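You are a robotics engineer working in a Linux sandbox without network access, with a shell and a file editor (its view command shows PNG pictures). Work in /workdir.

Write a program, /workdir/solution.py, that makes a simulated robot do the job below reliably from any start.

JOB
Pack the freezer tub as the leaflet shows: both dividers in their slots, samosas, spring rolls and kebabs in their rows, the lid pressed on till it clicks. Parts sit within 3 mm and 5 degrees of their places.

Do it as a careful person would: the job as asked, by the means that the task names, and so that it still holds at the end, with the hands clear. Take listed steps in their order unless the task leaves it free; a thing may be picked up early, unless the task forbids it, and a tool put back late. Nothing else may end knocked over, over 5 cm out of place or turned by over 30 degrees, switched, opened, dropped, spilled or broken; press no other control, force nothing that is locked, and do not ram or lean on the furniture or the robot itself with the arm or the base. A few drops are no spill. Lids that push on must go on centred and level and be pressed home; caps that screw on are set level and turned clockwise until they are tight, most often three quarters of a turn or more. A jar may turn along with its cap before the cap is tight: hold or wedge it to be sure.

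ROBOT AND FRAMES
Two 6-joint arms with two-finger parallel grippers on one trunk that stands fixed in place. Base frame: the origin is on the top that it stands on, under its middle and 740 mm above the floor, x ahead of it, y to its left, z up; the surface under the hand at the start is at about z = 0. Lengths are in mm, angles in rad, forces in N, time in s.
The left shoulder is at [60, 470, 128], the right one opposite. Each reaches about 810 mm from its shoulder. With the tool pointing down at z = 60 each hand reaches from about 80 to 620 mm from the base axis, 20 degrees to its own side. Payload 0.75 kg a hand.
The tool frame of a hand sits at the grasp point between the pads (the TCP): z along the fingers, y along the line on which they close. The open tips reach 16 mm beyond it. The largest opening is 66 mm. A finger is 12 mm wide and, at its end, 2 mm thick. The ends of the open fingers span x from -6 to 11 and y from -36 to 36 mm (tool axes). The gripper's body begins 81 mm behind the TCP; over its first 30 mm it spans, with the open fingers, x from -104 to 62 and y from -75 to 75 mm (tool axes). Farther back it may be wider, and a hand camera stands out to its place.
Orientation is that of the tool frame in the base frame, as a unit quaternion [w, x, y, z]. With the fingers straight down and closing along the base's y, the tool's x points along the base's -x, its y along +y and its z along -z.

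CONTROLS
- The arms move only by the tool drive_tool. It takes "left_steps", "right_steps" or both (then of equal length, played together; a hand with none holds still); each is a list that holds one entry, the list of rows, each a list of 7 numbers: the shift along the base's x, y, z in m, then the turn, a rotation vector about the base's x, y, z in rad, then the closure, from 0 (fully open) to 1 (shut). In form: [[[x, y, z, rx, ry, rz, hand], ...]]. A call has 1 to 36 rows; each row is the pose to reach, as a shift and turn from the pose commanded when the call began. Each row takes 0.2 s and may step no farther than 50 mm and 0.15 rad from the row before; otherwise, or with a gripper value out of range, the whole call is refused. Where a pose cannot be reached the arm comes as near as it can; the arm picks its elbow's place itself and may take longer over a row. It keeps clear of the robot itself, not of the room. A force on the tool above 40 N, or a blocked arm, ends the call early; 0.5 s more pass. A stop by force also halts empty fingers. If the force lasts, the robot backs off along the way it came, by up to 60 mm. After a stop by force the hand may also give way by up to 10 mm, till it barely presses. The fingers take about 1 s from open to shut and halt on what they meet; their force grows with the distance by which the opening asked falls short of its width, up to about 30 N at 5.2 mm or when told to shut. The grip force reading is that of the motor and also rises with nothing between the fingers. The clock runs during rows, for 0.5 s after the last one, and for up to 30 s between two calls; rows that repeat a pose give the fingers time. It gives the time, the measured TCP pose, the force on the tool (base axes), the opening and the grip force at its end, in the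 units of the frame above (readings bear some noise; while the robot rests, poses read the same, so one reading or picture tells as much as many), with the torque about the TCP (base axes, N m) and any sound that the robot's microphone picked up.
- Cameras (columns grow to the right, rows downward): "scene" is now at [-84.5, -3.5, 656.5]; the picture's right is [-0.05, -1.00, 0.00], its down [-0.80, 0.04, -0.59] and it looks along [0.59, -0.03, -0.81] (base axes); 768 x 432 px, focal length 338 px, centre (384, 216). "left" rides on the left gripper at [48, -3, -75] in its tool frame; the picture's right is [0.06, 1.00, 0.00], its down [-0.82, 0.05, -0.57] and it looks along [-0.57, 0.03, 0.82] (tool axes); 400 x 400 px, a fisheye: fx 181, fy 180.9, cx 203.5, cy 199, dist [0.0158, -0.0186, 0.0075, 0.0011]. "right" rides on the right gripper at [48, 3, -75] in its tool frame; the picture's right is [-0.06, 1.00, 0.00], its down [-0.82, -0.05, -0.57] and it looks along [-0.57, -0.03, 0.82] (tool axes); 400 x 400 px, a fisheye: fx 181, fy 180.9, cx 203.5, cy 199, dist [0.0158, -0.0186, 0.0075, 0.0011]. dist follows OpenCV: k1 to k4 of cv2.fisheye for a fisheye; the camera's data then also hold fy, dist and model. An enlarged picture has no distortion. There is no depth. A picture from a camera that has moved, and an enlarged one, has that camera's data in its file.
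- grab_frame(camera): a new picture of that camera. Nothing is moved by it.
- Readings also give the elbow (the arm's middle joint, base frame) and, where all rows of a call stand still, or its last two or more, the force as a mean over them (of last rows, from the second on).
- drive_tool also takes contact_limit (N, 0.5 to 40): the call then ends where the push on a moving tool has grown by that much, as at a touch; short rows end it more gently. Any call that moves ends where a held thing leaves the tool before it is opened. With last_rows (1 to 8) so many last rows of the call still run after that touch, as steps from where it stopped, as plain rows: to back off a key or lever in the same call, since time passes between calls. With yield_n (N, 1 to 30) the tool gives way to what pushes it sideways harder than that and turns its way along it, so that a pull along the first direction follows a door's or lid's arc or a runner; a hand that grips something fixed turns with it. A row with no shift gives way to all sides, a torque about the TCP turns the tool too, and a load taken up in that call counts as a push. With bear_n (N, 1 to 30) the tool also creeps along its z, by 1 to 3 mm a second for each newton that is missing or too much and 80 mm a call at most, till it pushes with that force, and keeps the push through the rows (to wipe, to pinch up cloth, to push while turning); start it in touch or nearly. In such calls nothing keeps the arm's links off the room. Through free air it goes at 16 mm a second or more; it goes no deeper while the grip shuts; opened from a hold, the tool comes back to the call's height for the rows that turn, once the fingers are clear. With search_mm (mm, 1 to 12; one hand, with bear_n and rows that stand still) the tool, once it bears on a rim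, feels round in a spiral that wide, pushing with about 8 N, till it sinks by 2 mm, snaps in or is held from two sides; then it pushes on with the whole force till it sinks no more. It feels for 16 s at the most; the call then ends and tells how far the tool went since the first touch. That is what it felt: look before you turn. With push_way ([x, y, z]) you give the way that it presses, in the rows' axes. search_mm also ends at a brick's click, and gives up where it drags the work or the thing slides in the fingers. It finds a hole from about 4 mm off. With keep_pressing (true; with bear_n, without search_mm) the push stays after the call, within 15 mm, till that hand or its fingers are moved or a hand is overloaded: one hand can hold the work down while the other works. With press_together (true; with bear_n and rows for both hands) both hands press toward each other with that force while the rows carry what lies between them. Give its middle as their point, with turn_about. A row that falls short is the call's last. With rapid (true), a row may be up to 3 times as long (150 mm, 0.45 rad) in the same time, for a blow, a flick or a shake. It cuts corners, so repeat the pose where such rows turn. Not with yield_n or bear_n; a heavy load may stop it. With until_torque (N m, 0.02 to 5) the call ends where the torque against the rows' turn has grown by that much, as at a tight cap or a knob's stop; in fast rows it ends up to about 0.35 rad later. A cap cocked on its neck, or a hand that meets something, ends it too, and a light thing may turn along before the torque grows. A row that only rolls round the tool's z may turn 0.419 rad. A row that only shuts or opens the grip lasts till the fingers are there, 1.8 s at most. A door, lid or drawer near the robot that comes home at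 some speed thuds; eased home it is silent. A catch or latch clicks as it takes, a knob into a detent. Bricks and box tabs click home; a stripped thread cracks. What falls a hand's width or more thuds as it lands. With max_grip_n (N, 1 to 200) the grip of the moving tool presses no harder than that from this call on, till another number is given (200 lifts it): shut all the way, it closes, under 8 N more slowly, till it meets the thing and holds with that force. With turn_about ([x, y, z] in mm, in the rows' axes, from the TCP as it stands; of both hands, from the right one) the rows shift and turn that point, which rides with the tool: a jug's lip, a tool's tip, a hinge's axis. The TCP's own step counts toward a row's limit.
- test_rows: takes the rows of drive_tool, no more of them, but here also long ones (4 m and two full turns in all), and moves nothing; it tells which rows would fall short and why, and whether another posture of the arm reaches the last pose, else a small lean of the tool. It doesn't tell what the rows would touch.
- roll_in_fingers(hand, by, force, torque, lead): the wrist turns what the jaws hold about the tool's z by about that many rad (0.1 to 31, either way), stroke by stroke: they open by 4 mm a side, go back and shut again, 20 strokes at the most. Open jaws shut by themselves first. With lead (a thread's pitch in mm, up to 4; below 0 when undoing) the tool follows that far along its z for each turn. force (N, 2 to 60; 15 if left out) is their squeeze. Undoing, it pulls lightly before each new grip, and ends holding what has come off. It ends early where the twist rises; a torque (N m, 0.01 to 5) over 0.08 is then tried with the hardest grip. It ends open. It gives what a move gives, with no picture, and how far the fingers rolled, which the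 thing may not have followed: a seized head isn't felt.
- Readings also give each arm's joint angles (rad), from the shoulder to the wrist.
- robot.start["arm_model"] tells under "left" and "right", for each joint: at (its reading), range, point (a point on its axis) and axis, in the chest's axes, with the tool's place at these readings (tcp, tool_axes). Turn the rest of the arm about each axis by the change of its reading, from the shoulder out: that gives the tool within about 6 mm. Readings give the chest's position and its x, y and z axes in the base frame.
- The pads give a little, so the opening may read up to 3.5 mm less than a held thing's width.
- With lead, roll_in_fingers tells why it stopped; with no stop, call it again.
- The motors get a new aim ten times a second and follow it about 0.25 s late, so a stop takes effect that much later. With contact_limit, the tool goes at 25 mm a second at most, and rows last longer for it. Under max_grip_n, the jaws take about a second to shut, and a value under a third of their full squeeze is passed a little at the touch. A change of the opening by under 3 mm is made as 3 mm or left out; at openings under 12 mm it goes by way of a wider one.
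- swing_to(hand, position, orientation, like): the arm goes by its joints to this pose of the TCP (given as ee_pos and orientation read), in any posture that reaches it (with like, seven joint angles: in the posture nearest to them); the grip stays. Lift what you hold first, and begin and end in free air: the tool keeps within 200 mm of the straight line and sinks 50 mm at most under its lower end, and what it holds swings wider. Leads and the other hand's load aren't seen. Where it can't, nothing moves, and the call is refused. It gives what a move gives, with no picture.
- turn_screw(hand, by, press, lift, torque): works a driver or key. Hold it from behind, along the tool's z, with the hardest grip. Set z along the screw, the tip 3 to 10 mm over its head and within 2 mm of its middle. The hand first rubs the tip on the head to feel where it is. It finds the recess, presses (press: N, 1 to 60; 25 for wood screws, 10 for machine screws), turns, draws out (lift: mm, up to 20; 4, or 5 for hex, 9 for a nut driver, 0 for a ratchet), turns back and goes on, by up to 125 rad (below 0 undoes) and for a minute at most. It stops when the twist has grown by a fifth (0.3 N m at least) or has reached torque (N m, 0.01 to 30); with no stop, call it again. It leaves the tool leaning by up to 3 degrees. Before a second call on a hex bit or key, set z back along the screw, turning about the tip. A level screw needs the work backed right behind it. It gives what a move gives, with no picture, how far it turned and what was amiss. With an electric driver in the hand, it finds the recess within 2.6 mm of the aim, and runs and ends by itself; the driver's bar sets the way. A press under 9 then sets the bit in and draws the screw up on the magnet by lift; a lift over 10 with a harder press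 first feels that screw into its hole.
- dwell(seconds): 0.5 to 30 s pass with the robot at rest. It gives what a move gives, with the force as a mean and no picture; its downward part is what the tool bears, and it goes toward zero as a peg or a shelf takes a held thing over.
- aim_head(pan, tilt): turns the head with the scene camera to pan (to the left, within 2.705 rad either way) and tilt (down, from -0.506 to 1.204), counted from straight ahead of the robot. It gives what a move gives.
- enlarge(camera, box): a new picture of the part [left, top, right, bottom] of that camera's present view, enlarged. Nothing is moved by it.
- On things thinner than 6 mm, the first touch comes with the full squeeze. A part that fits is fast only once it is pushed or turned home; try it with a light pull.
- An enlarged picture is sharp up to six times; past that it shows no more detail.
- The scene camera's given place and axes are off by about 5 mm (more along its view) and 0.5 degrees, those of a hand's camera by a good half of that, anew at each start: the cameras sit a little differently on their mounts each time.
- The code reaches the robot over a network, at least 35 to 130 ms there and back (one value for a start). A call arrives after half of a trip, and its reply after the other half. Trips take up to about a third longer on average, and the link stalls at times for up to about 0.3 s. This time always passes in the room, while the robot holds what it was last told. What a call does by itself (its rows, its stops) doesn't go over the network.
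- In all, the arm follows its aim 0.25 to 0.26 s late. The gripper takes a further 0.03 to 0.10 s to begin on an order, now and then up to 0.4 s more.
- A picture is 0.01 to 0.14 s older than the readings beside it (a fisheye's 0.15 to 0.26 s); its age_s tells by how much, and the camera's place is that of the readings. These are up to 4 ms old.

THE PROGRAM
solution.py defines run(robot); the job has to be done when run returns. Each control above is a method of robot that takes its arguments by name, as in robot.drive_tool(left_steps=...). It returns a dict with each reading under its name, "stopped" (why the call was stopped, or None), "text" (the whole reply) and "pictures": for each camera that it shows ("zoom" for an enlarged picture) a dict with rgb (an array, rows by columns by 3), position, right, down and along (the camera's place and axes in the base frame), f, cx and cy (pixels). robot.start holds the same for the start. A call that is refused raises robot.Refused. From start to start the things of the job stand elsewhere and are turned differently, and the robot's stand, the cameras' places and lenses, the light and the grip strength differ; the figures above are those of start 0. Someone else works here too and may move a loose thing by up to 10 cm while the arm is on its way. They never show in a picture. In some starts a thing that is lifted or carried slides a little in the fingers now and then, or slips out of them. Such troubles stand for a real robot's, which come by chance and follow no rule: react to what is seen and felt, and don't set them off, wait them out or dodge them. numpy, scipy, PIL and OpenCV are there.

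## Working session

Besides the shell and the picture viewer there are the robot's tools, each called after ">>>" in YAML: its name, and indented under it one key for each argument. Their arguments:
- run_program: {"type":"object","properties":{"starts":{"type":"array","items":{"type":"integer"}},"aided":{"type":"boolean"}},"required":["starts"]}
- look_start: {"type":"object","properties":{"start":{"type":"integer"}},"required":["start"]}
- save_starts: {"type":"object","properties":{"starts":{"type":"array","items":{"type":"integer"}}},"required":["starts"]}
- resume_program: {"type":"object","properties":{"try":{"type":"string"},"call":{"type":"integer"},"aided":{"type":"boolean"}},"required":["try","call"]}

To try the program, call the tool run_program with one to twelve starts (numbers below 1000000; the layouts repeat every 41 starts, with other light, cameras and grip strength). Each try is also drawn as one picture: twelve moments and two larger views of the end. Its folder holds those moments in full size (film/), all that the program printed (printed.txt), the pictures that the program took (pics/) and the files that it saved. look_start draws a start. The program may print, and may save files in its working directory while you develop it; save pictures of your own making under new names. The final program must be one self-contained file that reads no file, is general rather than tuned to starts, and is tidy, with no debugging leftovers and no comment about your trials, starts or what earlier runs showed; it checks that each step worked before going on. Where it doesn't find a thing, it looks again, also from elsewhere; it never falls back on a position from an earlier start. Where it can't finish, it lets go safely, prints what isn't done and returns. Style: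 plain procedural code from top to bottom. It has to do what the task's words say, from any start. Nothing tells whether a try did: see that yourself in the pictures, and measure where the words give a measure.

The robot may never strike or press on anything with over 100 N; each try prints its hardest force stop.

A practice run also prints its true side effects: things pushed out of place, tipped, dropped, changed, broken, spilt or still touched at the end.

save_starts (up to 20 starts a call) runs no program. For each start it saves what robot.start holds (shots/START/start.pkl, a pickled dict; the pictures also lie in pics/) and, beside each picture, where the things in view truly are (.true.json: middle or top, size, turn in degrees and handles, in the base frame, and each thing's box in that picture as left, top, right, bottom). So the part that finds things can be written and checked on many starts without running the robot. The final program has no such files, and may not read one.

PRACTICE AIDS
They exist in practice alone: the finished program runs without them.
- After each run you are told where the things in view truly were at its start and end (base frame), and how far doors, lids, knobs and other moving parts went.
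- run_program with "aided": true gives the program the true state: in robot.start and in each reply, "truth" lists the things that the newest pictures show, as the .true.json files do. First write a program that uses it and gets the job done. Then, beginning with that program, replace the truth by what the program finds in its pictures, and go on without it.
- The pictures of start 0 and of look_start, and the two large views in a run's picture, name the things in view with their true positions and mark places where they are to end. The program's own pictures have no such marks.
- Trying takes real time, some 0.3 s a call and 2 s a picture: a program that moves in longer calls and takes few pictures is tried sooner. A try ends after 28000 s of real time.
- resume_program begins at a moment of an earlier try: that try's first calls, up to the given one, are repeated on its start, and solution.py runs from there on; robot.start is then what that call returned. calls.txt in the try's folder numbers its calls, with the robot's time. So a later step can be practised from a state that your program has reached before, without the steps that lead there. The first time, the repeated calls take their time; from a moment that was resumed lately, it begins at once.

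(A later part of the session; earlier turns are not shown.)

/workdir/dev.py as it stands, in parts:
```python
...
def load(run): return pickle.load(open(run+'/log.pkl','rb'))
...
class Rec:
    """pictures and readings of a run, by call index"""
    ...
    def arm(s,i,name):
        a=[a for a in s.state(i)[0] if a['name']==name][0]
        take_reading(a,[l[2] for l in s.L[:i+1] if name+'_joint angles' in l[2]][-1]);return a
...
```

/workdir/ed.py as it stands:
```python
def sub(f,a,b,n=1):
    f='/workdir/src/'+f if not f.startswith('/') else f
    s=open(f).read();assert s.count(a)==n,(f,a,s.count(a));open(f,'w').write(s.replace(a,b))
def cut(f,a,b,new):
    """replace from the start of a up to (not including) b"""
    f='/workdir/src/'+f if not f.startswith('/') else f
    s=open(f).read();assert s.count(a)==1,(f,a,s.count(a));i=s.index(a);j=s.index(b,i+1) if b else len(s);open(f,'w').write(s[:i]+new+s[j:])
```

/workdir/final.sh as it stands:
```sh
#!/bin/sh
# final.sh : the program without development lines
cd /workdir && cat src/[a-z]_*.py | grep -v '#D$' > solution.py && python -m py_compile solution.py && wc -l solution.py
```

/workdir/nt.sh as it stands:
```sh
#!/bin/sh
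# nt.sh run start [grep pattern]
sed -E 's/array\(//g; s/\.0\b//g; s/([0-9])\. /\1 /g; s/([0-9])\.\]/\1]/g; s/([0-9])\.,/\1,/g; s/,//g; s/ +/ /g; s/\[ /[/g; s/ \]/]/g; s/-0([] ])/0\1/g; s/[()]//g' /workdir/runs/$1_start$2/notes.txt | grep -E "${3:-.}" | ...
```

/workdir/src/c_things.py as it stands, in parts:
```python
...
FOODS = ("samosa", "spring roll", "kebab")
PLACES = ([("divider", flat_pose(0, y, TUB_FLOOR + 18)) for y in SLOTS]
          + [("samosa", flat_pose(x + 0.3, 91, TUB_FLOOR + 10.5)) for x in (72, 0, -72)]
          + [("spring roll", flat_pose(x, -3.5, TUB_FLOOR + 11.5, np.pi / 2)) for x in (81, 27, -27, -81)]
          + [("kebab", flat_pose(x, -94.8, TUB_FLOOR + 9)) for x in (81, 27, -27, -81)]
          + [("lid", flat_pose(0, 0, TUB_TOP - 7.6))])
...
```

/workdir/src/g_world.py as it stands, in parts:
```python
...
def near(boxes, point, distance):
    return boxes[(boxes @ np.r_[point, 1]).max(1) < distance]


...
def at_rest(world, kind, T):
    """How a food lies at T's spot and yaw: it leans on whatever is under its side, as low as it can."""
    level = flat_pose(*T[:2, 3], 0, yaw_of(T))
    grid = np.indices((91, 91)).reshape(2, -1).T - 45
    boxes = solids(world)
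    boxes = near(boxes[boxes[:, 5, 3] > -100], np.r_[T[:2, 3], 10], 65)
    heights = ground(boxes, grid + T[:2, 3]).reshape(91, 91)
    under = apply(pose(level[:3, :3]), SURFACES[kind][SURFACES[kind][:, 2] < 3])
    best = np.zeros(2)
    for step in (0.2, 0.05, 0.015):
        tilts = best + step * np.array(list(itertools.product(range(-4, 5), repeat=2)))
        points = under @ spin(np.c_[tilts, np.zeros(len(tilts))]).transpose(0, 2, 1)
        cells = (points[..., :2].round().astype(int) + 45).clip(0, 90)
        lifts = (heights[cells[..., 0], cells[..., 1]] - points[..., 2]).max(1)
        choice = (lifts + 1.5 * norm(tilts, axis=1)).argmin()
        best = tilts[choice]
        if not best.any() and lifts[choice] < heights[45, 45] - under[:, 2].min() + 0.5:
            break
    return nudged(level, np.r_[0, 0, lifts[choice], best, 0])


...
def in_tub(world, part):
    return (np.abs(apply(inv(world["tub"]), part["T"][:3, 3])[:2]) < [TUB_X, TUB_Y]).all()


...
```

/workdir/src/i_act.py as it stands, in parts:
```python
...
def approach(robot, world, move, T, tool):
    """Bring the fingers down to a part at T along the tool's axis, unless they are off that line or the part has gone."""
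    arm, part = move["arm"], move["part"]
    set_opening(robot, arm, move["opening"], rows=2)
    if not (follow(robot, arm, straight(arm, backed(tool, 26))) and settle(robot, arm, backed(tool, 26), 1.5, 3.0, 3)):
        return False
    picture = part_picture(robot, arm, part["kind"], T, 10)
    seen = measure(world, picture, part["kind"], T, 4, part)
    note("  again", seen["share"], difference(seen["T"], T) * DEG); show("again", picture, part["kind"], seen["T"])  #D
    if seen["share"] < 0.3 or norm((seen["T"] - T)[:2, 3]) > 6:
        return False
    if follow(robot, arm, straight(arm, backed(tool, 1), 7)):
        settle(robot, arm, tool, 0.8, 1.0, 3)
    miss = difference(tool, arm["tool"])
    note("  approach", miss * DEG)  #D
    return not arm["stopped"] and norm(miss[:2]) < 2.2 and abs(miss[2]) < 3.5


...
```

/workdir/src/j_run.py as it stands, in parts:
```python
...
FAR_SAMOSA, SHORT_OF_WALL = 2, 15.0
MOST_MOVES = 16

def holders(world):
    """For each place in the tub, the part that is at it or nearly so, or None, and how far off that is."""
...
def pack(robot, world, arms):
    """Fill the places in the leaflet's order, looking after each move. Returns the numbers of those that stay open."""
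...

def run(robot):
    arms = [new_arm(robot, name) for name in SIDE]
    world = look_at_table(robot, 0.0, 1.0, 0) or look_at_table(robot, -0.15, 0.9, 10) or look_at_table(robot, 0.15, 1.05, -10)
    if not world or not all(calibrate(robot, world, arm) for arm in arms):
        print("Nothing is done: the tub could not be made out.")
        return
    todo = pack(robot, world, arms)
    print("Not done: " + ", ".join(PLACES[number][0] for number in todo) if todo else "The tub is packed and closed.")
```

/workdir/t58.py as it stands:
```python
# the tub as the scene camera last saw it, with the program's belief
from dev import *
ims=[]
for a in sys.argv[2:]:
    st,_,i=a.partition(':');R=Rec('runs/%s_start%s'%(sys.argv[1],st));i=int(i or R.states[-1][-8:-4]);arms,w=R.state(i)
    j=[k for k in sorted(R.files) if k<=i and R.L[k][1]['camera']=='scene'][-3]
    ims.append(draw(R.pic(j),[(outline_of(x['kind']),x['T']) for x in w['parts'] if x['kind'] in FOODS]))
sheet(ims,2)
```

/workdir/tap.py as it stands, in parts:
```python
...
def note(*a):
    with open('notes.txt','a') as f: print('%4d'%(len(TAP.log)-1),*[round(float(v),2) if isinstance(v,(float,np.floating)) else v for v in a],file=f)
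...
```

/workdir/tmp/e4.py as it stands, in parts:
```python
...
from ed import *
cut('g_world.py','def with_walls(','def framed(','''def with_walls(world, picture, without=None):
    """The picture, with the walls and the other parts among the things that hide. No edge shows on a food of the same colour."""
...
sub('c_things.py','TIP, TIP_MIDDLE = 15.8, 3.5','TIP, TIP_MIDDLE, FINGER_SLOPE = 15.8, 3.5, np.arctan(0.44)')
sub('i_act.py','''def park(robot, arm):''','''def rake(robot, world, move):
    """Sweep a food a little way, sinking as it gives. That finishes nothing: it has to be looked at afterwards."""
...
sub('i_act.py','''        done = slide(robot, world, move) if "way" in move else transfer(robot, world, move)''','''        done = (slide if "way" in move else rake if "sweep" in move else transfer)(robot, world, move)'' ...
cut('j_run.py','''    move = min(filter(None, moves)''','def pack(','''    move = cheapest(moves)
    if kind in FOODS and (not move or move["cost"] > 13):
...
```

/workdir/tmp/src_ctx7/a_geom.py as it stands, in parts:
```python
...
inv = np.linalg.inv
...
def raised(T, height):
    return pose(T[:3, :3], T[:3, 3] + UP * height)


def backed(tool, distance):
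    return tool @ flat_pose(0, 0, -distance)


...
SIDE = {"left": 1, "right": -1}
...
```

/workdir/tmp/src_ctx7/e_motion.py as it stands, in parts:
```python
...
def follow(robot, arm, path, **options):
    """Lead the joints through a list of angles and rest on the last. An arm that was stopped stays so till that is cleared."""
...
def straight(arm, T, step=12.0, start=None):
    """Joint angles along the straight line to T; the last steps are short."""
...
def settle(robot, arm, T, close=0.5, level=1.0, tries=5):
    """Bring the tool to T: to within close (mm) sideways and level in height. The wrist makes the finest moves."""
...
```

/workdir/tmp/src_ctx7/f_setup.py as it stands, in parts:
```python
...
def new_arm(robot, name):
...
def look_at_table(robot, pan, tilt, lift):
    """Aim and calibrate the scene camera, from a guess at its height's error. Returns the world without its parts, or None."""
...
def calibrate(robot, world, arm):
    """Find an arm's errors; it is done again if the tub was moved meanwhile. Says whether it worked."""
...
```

```bash
cd /workdir; for s in 44 49 48; do echo == $s; ./nt.sh 030 $s "MOVE|inspect|around|DROPPED|LACK|raked|approach|seen|STOP|SOUND" 135 | awk -v s=$s '(s==44 && $1>480 && $1<800) || (s==49 && $1>215 && $1<470) || (s==48 && $1>330 && $1<560)' | head -n 42; done
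```

```text
== 44
 483 MOVE 5 spring roll left from [458.7 222.7 23.1] cost 2.04 drop 2 lean [0 0] w 27 aside
 486 seen 1 [1.2 -0.9 -0.3 0.2 0 -0.3]
 492 approach [0 0.3 0 0 0.1 0]
 508 MOVE 5 spring roll right from [135.7 -40.7 11.2] cost 2.04 drop 1 lean [8 8] w 27
 511 seen 1 [-1.3 0.5 -2.2 -0.1 0 0]
 519 approach [-0.7 -0.8 0.7 -0.4 0.3 0]
 524 DROPPED [421.4 -244.6 116.1] 14.4
 539 inspect 0.97 resting [418.9 -244.7 45.6] [-92.2 34.8] [[419 -246 46] 87 36]
 542 MOVE 5 spring roll right from [417.1 -243.9 46.6] cost 3.58 drop 2 lean [0 38.1] w 27 aside
 545 seen 1 [1.4 -1.9 -1.2 0.5 0.3 1.4]
 551 approach [0.4 0 -0.5 0.5 0 -0.1]
 570 MOVE 5 spring roll right from [135.7 -39.3 11.3] cost 3.18 drop 1 lean [4 4] w 27
 573 seen 1 [-1.5 -0.1 -1.6 -0.1 0 0]
 577 approach [0.4 0.2 -0.2 0.2 -0.1 0.1]
 582 DROPPED [366.1 -58.9 106.7] 14.8
 598 inspect 0.99 [380.8 -54.2 29.2] [-91.1 47.4] [[381 -55 30] 89 58]
 601 MOVE 5 spring roll right from [380.7 -54.2 29.2] cost 15.49 drop None lean [47.4 0] w 0 RAKE [1 0 0]
 604 seen 0.65 [0.1 2.4 -3.3 0.8 1.9 -0.7]
 608 approach [-0.6 -0.3 -0.8 0 0 0.2]
 609 raked [10.8 4.4 -0.5 0.1 0 0.5] [-1.8 -0.2 1.5]
 627 inspect 0.7 [391.4 -50.7 30.3] [-91.3 37.9] [[392 -52 30] 88 58]
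 630 MOVE 5 spring roll right from [391.4 -50.6 30.3] cost 9.88 drop 2 lean [16.1 24.9] w 27 aside
 633 seen 0.59 [0 -1 -0.2 0.9 0.8 -0.9]
 641 approach [-9.3 3 -16.6 -1.2 1 1.1]
 659 inspect 0.71 [391.4 -50.2 30.2] [-90.7 37.7] [[391 -52 30] 88 58]
 662 LACKING samosa
 662 MOVE 5 spring roll right from [391.4 -50.2 30.2] cost 11.12 drop 2 lean [16.1 25.1] w 27 aside
 665 seen 0.61 [-1.2 0.4 -1.2 -0.5 0.1 -0.8]
 673 approach [-10 3.2 -17.5 -1.6 1.4 1.1]
 691 inspect 0.71 [389.8 -50.4 30.1] [-91.8 44.2] [[390 -52 30] 87 57]
 694 LACKING samosa
 694 MOVE 5 spring roll right from [389.8 -50.4 30.1] cost 11.13 drop 2 lean [21.5 25.4] w 27 aside
 697 seen 0.6 [-0.7 1.1 -1.4 -0.2 -0.4 -0.3]
 704 approach [-10.4 3 -18.1 -1.3 1.3 1.3]
 722 inspect 0.72 [389.6 -51 30.4] [-91.4 39.1] [[390 -51 30] 87 56]
 725 MOVE 5 spring roll right from [389.6 -51 30.4] cost 11.12 drop 2 lean [16.1 26.9] w 27 aside
 728 seen 0.65 [-0.4 -0.1 -2.5 -1 0.7 -1.6]
 736 approach [-10.2 3.4 -16.6 -1.7 1.1 0.8]
 754 inspect 0.71 [389.3 -50.2 30.4] [89.2 35] [[389 -51 30] 87 56]
 757 MOVE 5 spring roll right from [389.3 -50.2 30.4] cost 18.85 drop None lean [35 0] w 0 RAKE [1 0 0]
 760 seen 0.71 [0.1 1.1 -5.4 1.9 0.7 -1.6]
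 766 approach [0.2 0 0.4 0.1 -0.1 0.2]
== 49
 231 inspect 1 resting [464.2 -11.7 28.1] [-119.4 0] [[455 -26 27] 150 0]
 234 MOVE 2 samosa left from [465 -11.5 26.9] cost 2.96 drop None lean [30 30.6] w 0 push 1 -1
 237 seen 0.97 [-3.4 -0.1 2.2 0 0.1 -0.6]
 242 approach [0.3 -0.1 0.7 0.2 -0.3 -0.1]
 256 MOVE 3 samosa left from [394.8 193.6 22.5] cost 1.34 drop 1 lean [16 16] w 52
 259 seen 0.98 [-0.2 -0.3 1.5 -0.1 -0.1 0.3]
 265 approach [0.1 -0.5 0.6 -0.4 -0.2 0]
 270 DROPPED [293.4 -47.7 95.9] 40.6
 286 inspect 0.91 [278.6 -29.4 37.3] [-129.6 72.1] [[271 -41 31] 102 77]
 289 MOVE 3 samosa right from [278.6 -29.4 37.3] cost 10.66 drop 2 lean [32 43] w 52 aside
 292 seen 0.9 [-2.1 -1.9 0.5 -1.4 -4 -0.2]
 298 approach [-0.2 -0.3 0 0 -0.1 -0.1]
 318 inspect 0.93 [281.4 -35.4 32.9] [116.2 74.5] [[274 -47 28] 102 79]
 321 MOVE 3 samosa right from [281.4 -35.4 32.9] cost 13.13 drop None lean [74.5 0] w 0 RAKE [-0.4 0.9 0]
 324 seen 0.97 [0 0.1 1.8 -0.6 -3.1 -0.4]
 331 approach [-0.1 0.8 0.9 0.2 0.2 -0.1]
 332 raked [-4.5 13.4 -2.9 -0.3 0.1 -0.2] [2 1.9 -0.4]
 350 inspect 0.93 [281.5 -24.5 31] [-120 73] [[275 -36 26] 109 79]
 353 MOVE 3 samosa left from [281.5 -24.5 31] cost 15.76 drop None lean [73 0] w 0 RAKE [-0.4 -0.9 0]
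 356 seen 0.98 [-0.1 1.1 0.5 0.2 -4.4 0.5]
 360 approach [-0.8 0.1 -0.3 0 0 -0.2]
 361 raked [-2.7 -13.6 -3 0.1 -0.2 0.2] [1.7 -2.2 0.5]
 379 inspect 0.96 [279.6 -37.2 32.8] [119.5 76.9] [[273 -50 26] 107 79]
 382 MOVE 3 samosa left from [279.6 -37.2 32.8] cost 14.57 drop 2 lean [61 26.1] w 50 aside
 385 seen 0.87 [-1.2 2.7 0.8 -0.7 -2.1 0.4]
 391 approach [-0.3 0.6 -1 0 0.4 -0.1]
 411 inspect 0.93 [280.9 -35.9 32.1] [119.4 76.3] [[274 -48 26] 108 79]
 414 MOVE 3 samosa right from [280.9 -35.9 32.1] cost 17.37 drop None lean [76.3 0] w 0 RAKE [-0.4 0.9 0]
 417 seen 0.98 [0.3 -0.5 0.3 -1.1 0.1 -0.6]
 424 approach [0 -0.3 0.3 -0.2 -0.4 0]
 425 raked [-3.6 13.7 -3.9 -0.2 0.2 -0.3] [1.4 1.3 0.7]
 443 inspect 0.96 [279.4 -23.7 31.8] [-116.7 74.3] [[273 -35 26] 111 79]
 446 MOVE 3 samosa right from [279.4 -23.7 31.8] cost 18.23 drop 2 lean [75 27.3] w 52 aside
 450 seen 0.98 [-0.9 -3.2 -0.1 0.7 -3.9 2.3]
 457 approach [1.7 -0.7 -0.7 0.3 0.3 0]
 459 STOPPED stopped in row 3 right hand: the held thing left the tool; the commanded pose is now the measured one
== 48
 337 approach [-0.3 0.4 -0.8 -0.2 -0.5 0.2]
 338 raked [-6.4 -11.6 1.5 0.7 -0.1 0] [-0.1 0.6 1.1]
 356 inspect 0.99 resting [314.4 -55.5 26.5] [-3.8 0] [[321 -54 27] -94 0]
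 359 MOVE 4 samosa right from [313.7 -55.3 27.5] cost 16.05 drop None lean [32.5 24] w 0 RAKE [1 0 0]
 362 seen 0.98 [0.9 0.3 -0.1 -2.1 18 1.8]
 370 approach [-0.5 0.1 -0.9 0 0 0.1]
 371 raked [9.3 5.4 1.8 0.5 -0.1 0.6] [-5.6 -4.6 1.4]
 389 inspect 0.99 resting [315.3 -54.9 27.6] [116.8 0] [[323 -54 27] -93 0]
 392 MOVE 4 samosa right from [316.2 -55.1 26.5] cost 20.73 drop None lean [12 12] w 0 RAKE [0 -1 0]
 395 seen 1 [1 -0.2 -1.5 0 0 0.2]
 403 approach [-1.1 -0.6 -0.6 -0.3 0 0.2]
 404 raked [-2.2 -11.6 2.7 0.9 -0.3 0.1] [1.2 3.1 3.2]
 422 inspect 1 resting [313.3 -65.2 26.9] [-0.7 7.5] [[320 -63 27] -91 0]
 425 MOVE 4 samosa right from [312.8 -64.7 26.9] cost 17.99 drop None lean [7.9 0] w 0 RAKE [0 1 0]
 428 seen 0.69 [-0.8 -0.7 2.8 2.4 -55.3 -4.1]
 436 approach [-0.2 -0.2 -0.6 -0.3 -0.3 0]
 437 raked [3.8 12.7 -1.8 0.1 -0.2 -0.6] [-0.2 -2.7 0.6]
 455 inspect 0.97 resting [314.8 -53.7 28.5] [-124.9 12.6] [[321 -53 27] -95 0]
 458 MOVE 4 samosa right from [314.3 -52.5 29.1] cost 20.93 drop None lean [28.2 24] w 0 RAKE [1 0 0]
 461 seen 1 [0.7 -1 -1.3 21.8 2.1 3.7]
 467 approach [-0.1 0.2 -0.4 -0.5 -0.1 -0.3]
 468 raked [15.6 0.1 -2.6 0 0 0] [-0.6 -1.1 1]
 487 inspect 0.98 resting [315 -53.9 28.7] [-124.9 13.1] [[322 -53 27] -94 0]
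 490 MOVE 4 samosa right from [314.3 -52.9 29.2] cost 21.94 drop None lean [16.3 0] w 0 RAKE [0 1 0]
 493 seen 1 [1.3 -0.6 -2.4 15.8 -3.8 3.1]
 498 approach [0.3 -0.3 -0.7 0.1 0.1 -0.2]
 499 raked [5.1 13.3 -1.8 0 -0.2 -0.5] [-0.9 -1.1 0.9]
 517 inspect 1 resting [314.1 -46.2 28.1] [-123.7 0] [[321 -45 27] -94 0]
 520 MOVE 4 samosa right from [315.2 -46 26.5] cost 21.49 drop None lean [24 24] w 0 RAKE [0 -1 0]
 523 seen 1 [0.7 0.6 0 0 0 0.2]
 530 approach [-0.1 -0.6 -0.3 -0.4 0 0]
 531 raked [-1.7 -13.2 1.2 0.6 -0.1 0.3] [0.2 1.9 2.5]
 549 inspect 0.98 resting [313.5 -54.7 27] [1 0] [[320 -53 27] -89 0]
 552 MOVE 4 samosa right from [313.9 -54.9 26.5] cost 23.44 drop None lean [0 0] w 0 RAKE [-1 0 0]
 555 seen 1 [-1.2 0.3 1.7 3.9 4.8 0.3]
```

```bash
cd /workdir && ./nt.sh 030 45 "MOVE|inspect|around|DROPPED|LACK|raked|STOP|SOUND" 135 | tail -n 14; python t58.py 030 44 45 49 48
```

```text
1563 MOVE 10 kebab right from [317.3 -187.8 20.4] cost 27.64 drop None lean [30.2 0] w 0 RAKE [-0.9 -0.4 0]
1575 raked [-8.3 -6.5 0.7 0.7 -0.8 -0.6] [4.2 1.7 0.5]
1594 inspect 0.94 [311.2 -189.9 23.6] [-116.9 11.6] [[305 -192 25] -78 0]
1597 MOVE 10 kebab right from [311.2 -190 23.6] cost 23.93 drop None lean [22.5 12] w 0 RAKE [-0.1 1 0]
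1608 raked [1.8 13.8 -0.1 0.2 -0.5 0] [-1 -4.7 4.8]
1626 inspect 0.96 [311.3 -187.5 20.8] [-75.6 39.2] [[306 -191 25] -78 0]
1629 MOVE 10 kebab right from [311.3 -187.5 20.8] cost 26.8 drop None lean [62 24] w 0 RAKE [0.9 0.4 0]
1658 inspect 0.95 [311.3 -188.5 20.6] [73.9 20.6] [[305 -191 25] -78 0]
1661 MOVE 10 kebab right from [311.3 -188.5 20.6] cost 28.24 drop None lean [40.4 24] w 0 RAKE [0.9 0.4 0]
1669 raked [10.9 8.9 0.4 0.1 0.3 0.2] [-3.9 -1.7 4.5]
1688 inspect 0.95 [312.6 -186.8 20.4] [73.7 33.5] [[307 -190 25] -78 0]
1691 MOVE 10 kebab right from [312.6 -186.8 20.4] cost 28.64 drop None lean [33.5 0] w 0 RAKE [-1 -0.1 0]
1701 raked [-9.2 -4.2 -1.3 0.2 -0.7 -0.7] [2.5 -1.7 -0.6]
1719 inspect 0.94 [306.5 -188 21.3] [68 27.7] [[301 -191 25] -81 0]
```

View /workdir/tmp/a.png

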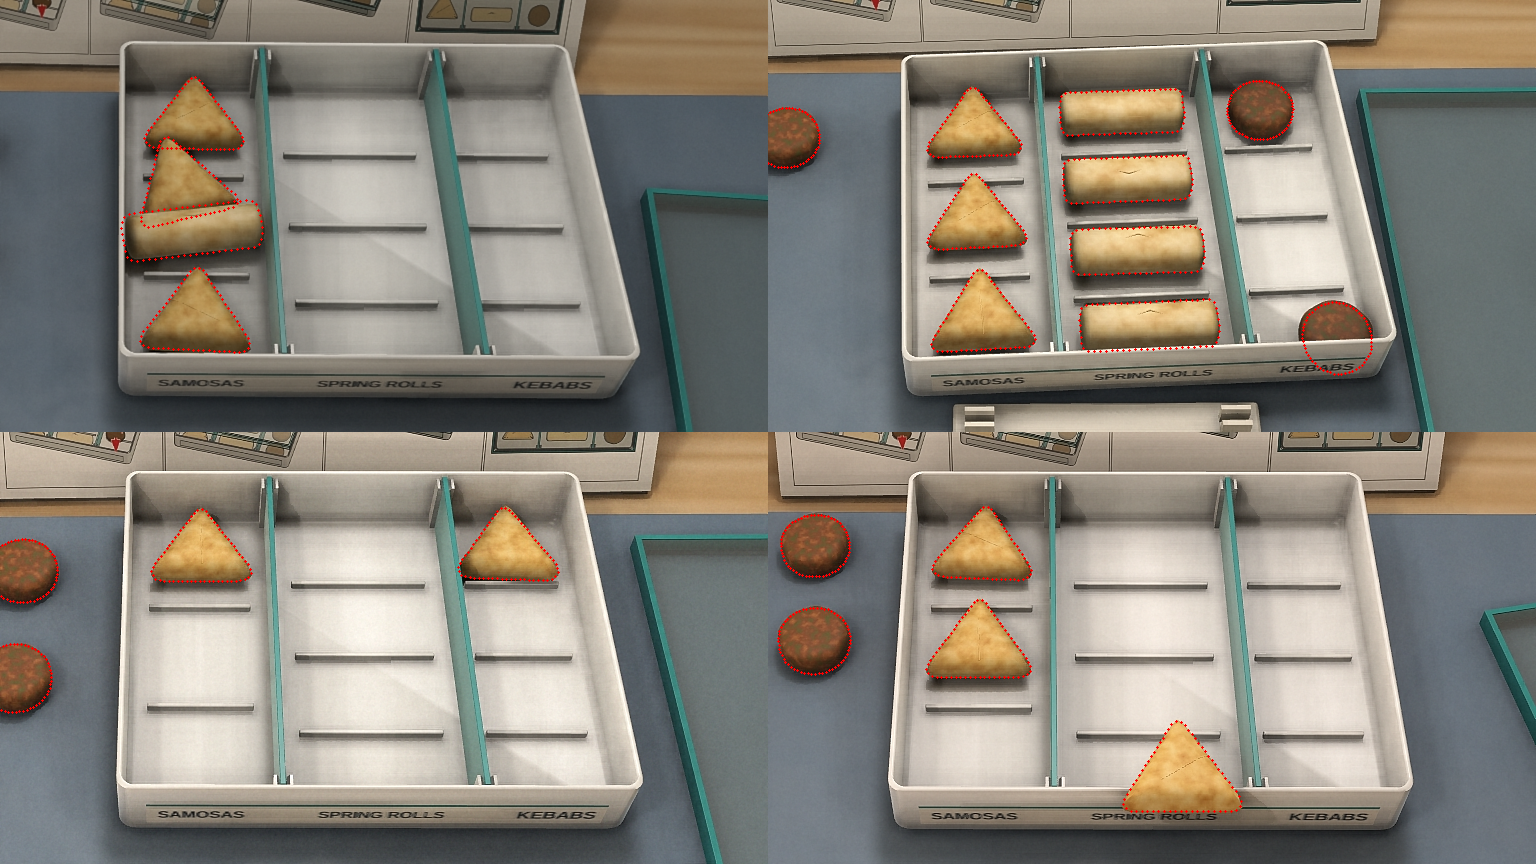

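```bash
cd /workdir && cat > t60.py <<'EOF'
from dev import *
import re
for r in sorted(glob.glob('runs/%s_start*'%sys.argv[1])):
    R=Rec(r);N=R.notes;prev=None;out=[]
    for k,(i,t) in enumerate(N):
        if t.startswith('MOVE') and 'RAKE' in t:
            way=np.array(t.split('RAKE [')[1].rstrip(']').split(),float);lean=float(t.split('lean [')[1].split(']')[0].split()[1])
            nxt=[x for j,x in N[k+1:] if x.startswith('inspect')][0];did=[x for j,x in N[k+1:k+6] if x.startswith('raked')]
            g=lambda s:np.array(re.findall(r'\(\[([^\]]*)\]',s)[0].split(','),float) if '([' in s else None
            a,b=g(prev) if prev else None,g(nxt)
            after=[x for j,x in N[k+1:] if x.startswith('MOVE')][:1]
            if did and a is not None and b is not None: out.append('%s%s L%d %.0f%s'%(t.split()[2][:2],i,lean,(b-a)@way,'' if not after or 'RAKE' in after[0] else '*'))
        if t.startswith('inspect'): prev=t
    print(r[-2:],' | '.join(out))
EOF
python t60.py 030; ./nt.sh 030 45 "MOVE 4|inspect" 120 | awk '$1>395 && $1<800' | head -30
```

```text
44 sp601 L0 11* | sp757 L0 12*
45 sa587 L0 22* | ke1339 L12 8 | ke1403 L12 8 | ke1469 L12 1 | ke1500 L0 4 | ke1563 L0 6 | ke1597 L12 1 | ke1661 L24 2 | ke1691 L0 6
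46 sa440 L24 7 | sa473 L12 9*
48 sa326 L24 10 | sa359 L24 2 | sa392 L12 9 | sa425 L0 10 | sa458 L24 1 | sa490 L0 8 | sa520 L24 8 | sa552 L0 4 | sa585 L0 13* | sa671 L24 15*
49 sa321 L0 10 | sa353 L0 13* | sa414 L0 12* | sa479 L0 13 | sa511 L0 15* | sa602 L24 10 | sa633 L12 4 | sa664 L0 3 | sa695 L12 10 | sa725 L24 10
50 sa466 L24 8* | sp655 L0 3* | sp738 L0 4 | sp791 L0 4* | sa914 L24 -38*
 412 inspect 0.93 resting [355.1 29.7 31.7] [60.5 0.1] [[353 32 33] -29 9]
 415 MOVE 4 samosa left from [355.9 29.9 30.5] cost 11.1 drop 1 lean [8 8.2] w 52
 445 inspect 0.71 resting [355.3 29.6 32.1] [-56.8 0] [[353 32 32] -26 1]
 448 MOVE 4 samosa none
 499 inspect 0.65 resting [391.3 23.4 28.1] [-115.4 0.1] [[394 19 27] -86 0]
 502 MOVE 4 samosa none
 553 inspect 0.96 resting [355.8 29.8 31.4] [-56.3 0] [[353 32 32] -26 1]
 556 MOVE 4 samosa right from [355.8 29.8 31.4] cost 12.35 drop 2 lean [8 8] w 52 aside
 584 inspect 1 [292 25.6 35.8] [84.3 81] [[292 15 30] -87 79]
 587 MOVE 4 samosa left from [292 25.6 35.8] cost 12.28 drop None lean [81 0] w 0 RAKE [0.9 -0.3 0]
 617 inspect 0.98 [324.5 33.7 25.9] [142.8 19.2] [[318 21 26] -4 177]
 620 MOVE 4 samosa left from [324.5 33.7 25.9] cost 3.15 drop 2 lean [24.3 6.7] w 52 aside
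 647 inspect 0.96 [330.5 30.3 27.1] [148.3 17.1] [[325 18 27] -1 172]
 650 MOVE 4 samosa left from [330.5 30.3 27.1] cost 3.29 drop 2 lean [16 15.5] w 52 aside
 679 MOVE 4 samosa left from [133.1 3 10.6] cost 0 drop 1 lean [0 0.2] w 52
 709 inspect 0.98 resting [328.4 -71.2 29.3] [-82.5 10.3] [[316 -73 28] 70 16]
 712 MOVE 4 samosa right from [326.4 -71.4 30.9] cost 0.7 drop 2 lean [0 12.4] w 52 aside
 741 MOVE 4 samosa right from [135.5 0.4 10.5] cost 0.52 drop 1 lean [0 0] w 52
```

```bash
cd /workdir && python - <<'EOF'
from ed import *
sub('g_world.py','''    boxes = near(boxes[boxes[:, 5, 3] > -100], np.r_[T[:2, 3], 10], 65)
''','''    boxes = near(boxes[-boxes[:, 5, 3] < T[2, 3] + 15], np.r_[T[:2, 3], 10], 65)
''')
sub('i_act.py','''    if follow(robot, arm, straight(arm, backed(tool, 1), 7)):
        settle(robot, arm, tool, 0.8, 1.0, 3)
''','''    for distance in (19, 13, 7, 1) if in_tub(world, part) or part.get("known") else (1,):
        if not follow(robot, arm, straight(arm, backed(tool, distance), 7)) or (inv(tool) @ arm["tool"])[2, 3] < -distance - 4:
            note("  blocked", distance, (inv(tool) @ arm["tool"])[:3, 3])  #D
            return False
    settle(robot, arm, tool, 0.8, 1.0, 3)
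''')
sub('i_act.py','''unless they are off that line or the part has gone."""''','''unless they are off that line, blocked, or the part has gone."""''')
sub('j_run.py','MOST_MOVES = 16','MOST_MOVES = 24')
cut('j_run.py','def run(robot):',None,'''def run(robot):
    arms, world = [], None
    try:
        arms = [new_arm(robot, name) for name in SIDE]
        world = look_at_table(robot, 0.0, 1.0, 0) or look_at_table(robot, -0.15, 0.9, 10) or look_at_table(robot, 0.15, 1.05, -10)
        if not world or not all(calibrate(robot, world, arm) for arm in arms):
            print("Nothing is done: the tub could not be made out.")
            return
        todo = pack(robot, world, arms)
    except robot.Refused as refusal:
        print("The robot refused a move:", refusal)
        todo = [number for number, (_, miss) in enumerate(holders(world)) if miss > 3] if world else range(len(PLACES))
    print("Not done: " + ", ".join(PLACES[number][0] for number in todo) if todo else "The tub is packed and closed.")
''')
sub('j_run.py','    arms, world = [], None\n','    world = None\n')
EOF
grep -n "in_tub\|at_rest" src/*.py | wc -l; python - <<'EOF'
import sys;sys.path.insert(0,'/workdir')
from dev import *
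# does the changed support test alter any earlier resting pose?
import os;os.chdir('/workdir')
worst=[]
for r in sorted(glob.glob('runs/027_start*')):
    for f in sorted(glob.glob(r+'/state*.pkl'))[::4]:
        arms,w=pickle.load(open(f,'rb'))
        for p in w['parts']:
            if p['kind'] in FOODS:
                a=at_rest(w,p['kind'],p['T']);b=at_rest(w,p['kind'],raised(p['T'],80-p['T'][2,3]));c=at_rest(w,p['kind'],raised(p['T'],20-p['T'][2,3]))
                if max(abs(a-b).max(),abs(c-b).max())>0.01: worst.append((r[-2:],f[-8:-4],p['kind'],p['T'][:3,3].round(),a[2,3].round(),b[2,3].round(),c[2,3].round()))
print(len(worst),worst[:8])
EOF
./cfg.sh "stop=99"
```

```text
10
0 []
```

```bash
cd /workdir && ./final.sh && python - <<'EOF'
import ast,collections,re
s=open('/workdir/solution.py').read();t=ast.parse(s)
names=collections.Counter(n.id for n in ast.walk(t) if isinstance(n,ast.Name) and isinstance(n.ctx,ast.Load))
for n in t.body:
    if isinstance(n,ast.FunctionDef) and not names[n.name]: print('unused def',n.name)
    if isinstance(n,ast.Assign):
        for x in ast.walk(n.targets[0]):
            if isinstance(x,ast.Name) and not names[x.id]: print('unused const',x.id)
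    if isinstance(n,ast.FunctionDef):
        st={x.id for x in ast.walk(n) if isinstance(x,ast.Name) and isinstance(x.ctx,ast.Store)}|{a.arg for a in n.args.args}
        ld={x.id for x in ast.walk(n) if isinstance(x,ast.Name) and isinstance(x.ctx,ast.Load)}
        if st-ld-{'_'}: print('unused local',n.name,st-ld-{'_'})
import builtins
defined={x.id for x in ast.walk(t) if isinstance(x,ast.Name) and isinstance(x.ctx,ast.Store)}|{n.name for n in ast.walk(t) if isinstance(n,ast.FunctionDef)}|{a.arg for a in ast.walk(t) if isinstance(a,ast.arg)}|{(a.asname or a.name) for a in ast.walk(t) if isinstance(a,ast.alias)}|set(dir(builtins))|{'refusal'}
print('undefined',set(names)-defined)
EOF
ls runs/030_start50 | grep -v -E '^(v0|v1|state)' | head -20; ls runs/030_start50/film | head -20; ls runs/030_start50/pics | tail -4
```

```text
1805 solution.py
unused local rim_outline {'M'}
unused def run
undefined set()
calls.txt
film
film.png
log.pkl
notes.txt
pics
printed.txt
solution.py
00_0s.png
01_44s.png
02_143s.png
03_231s.png
04_450s.png
05_697s.png
06_986s.png
07_1220s.png
08_1673s.png
09_2077s.png
10_2692s.png
11_2927s.png
996_right.json
996_right.png
998_right.json
998_right.png
```

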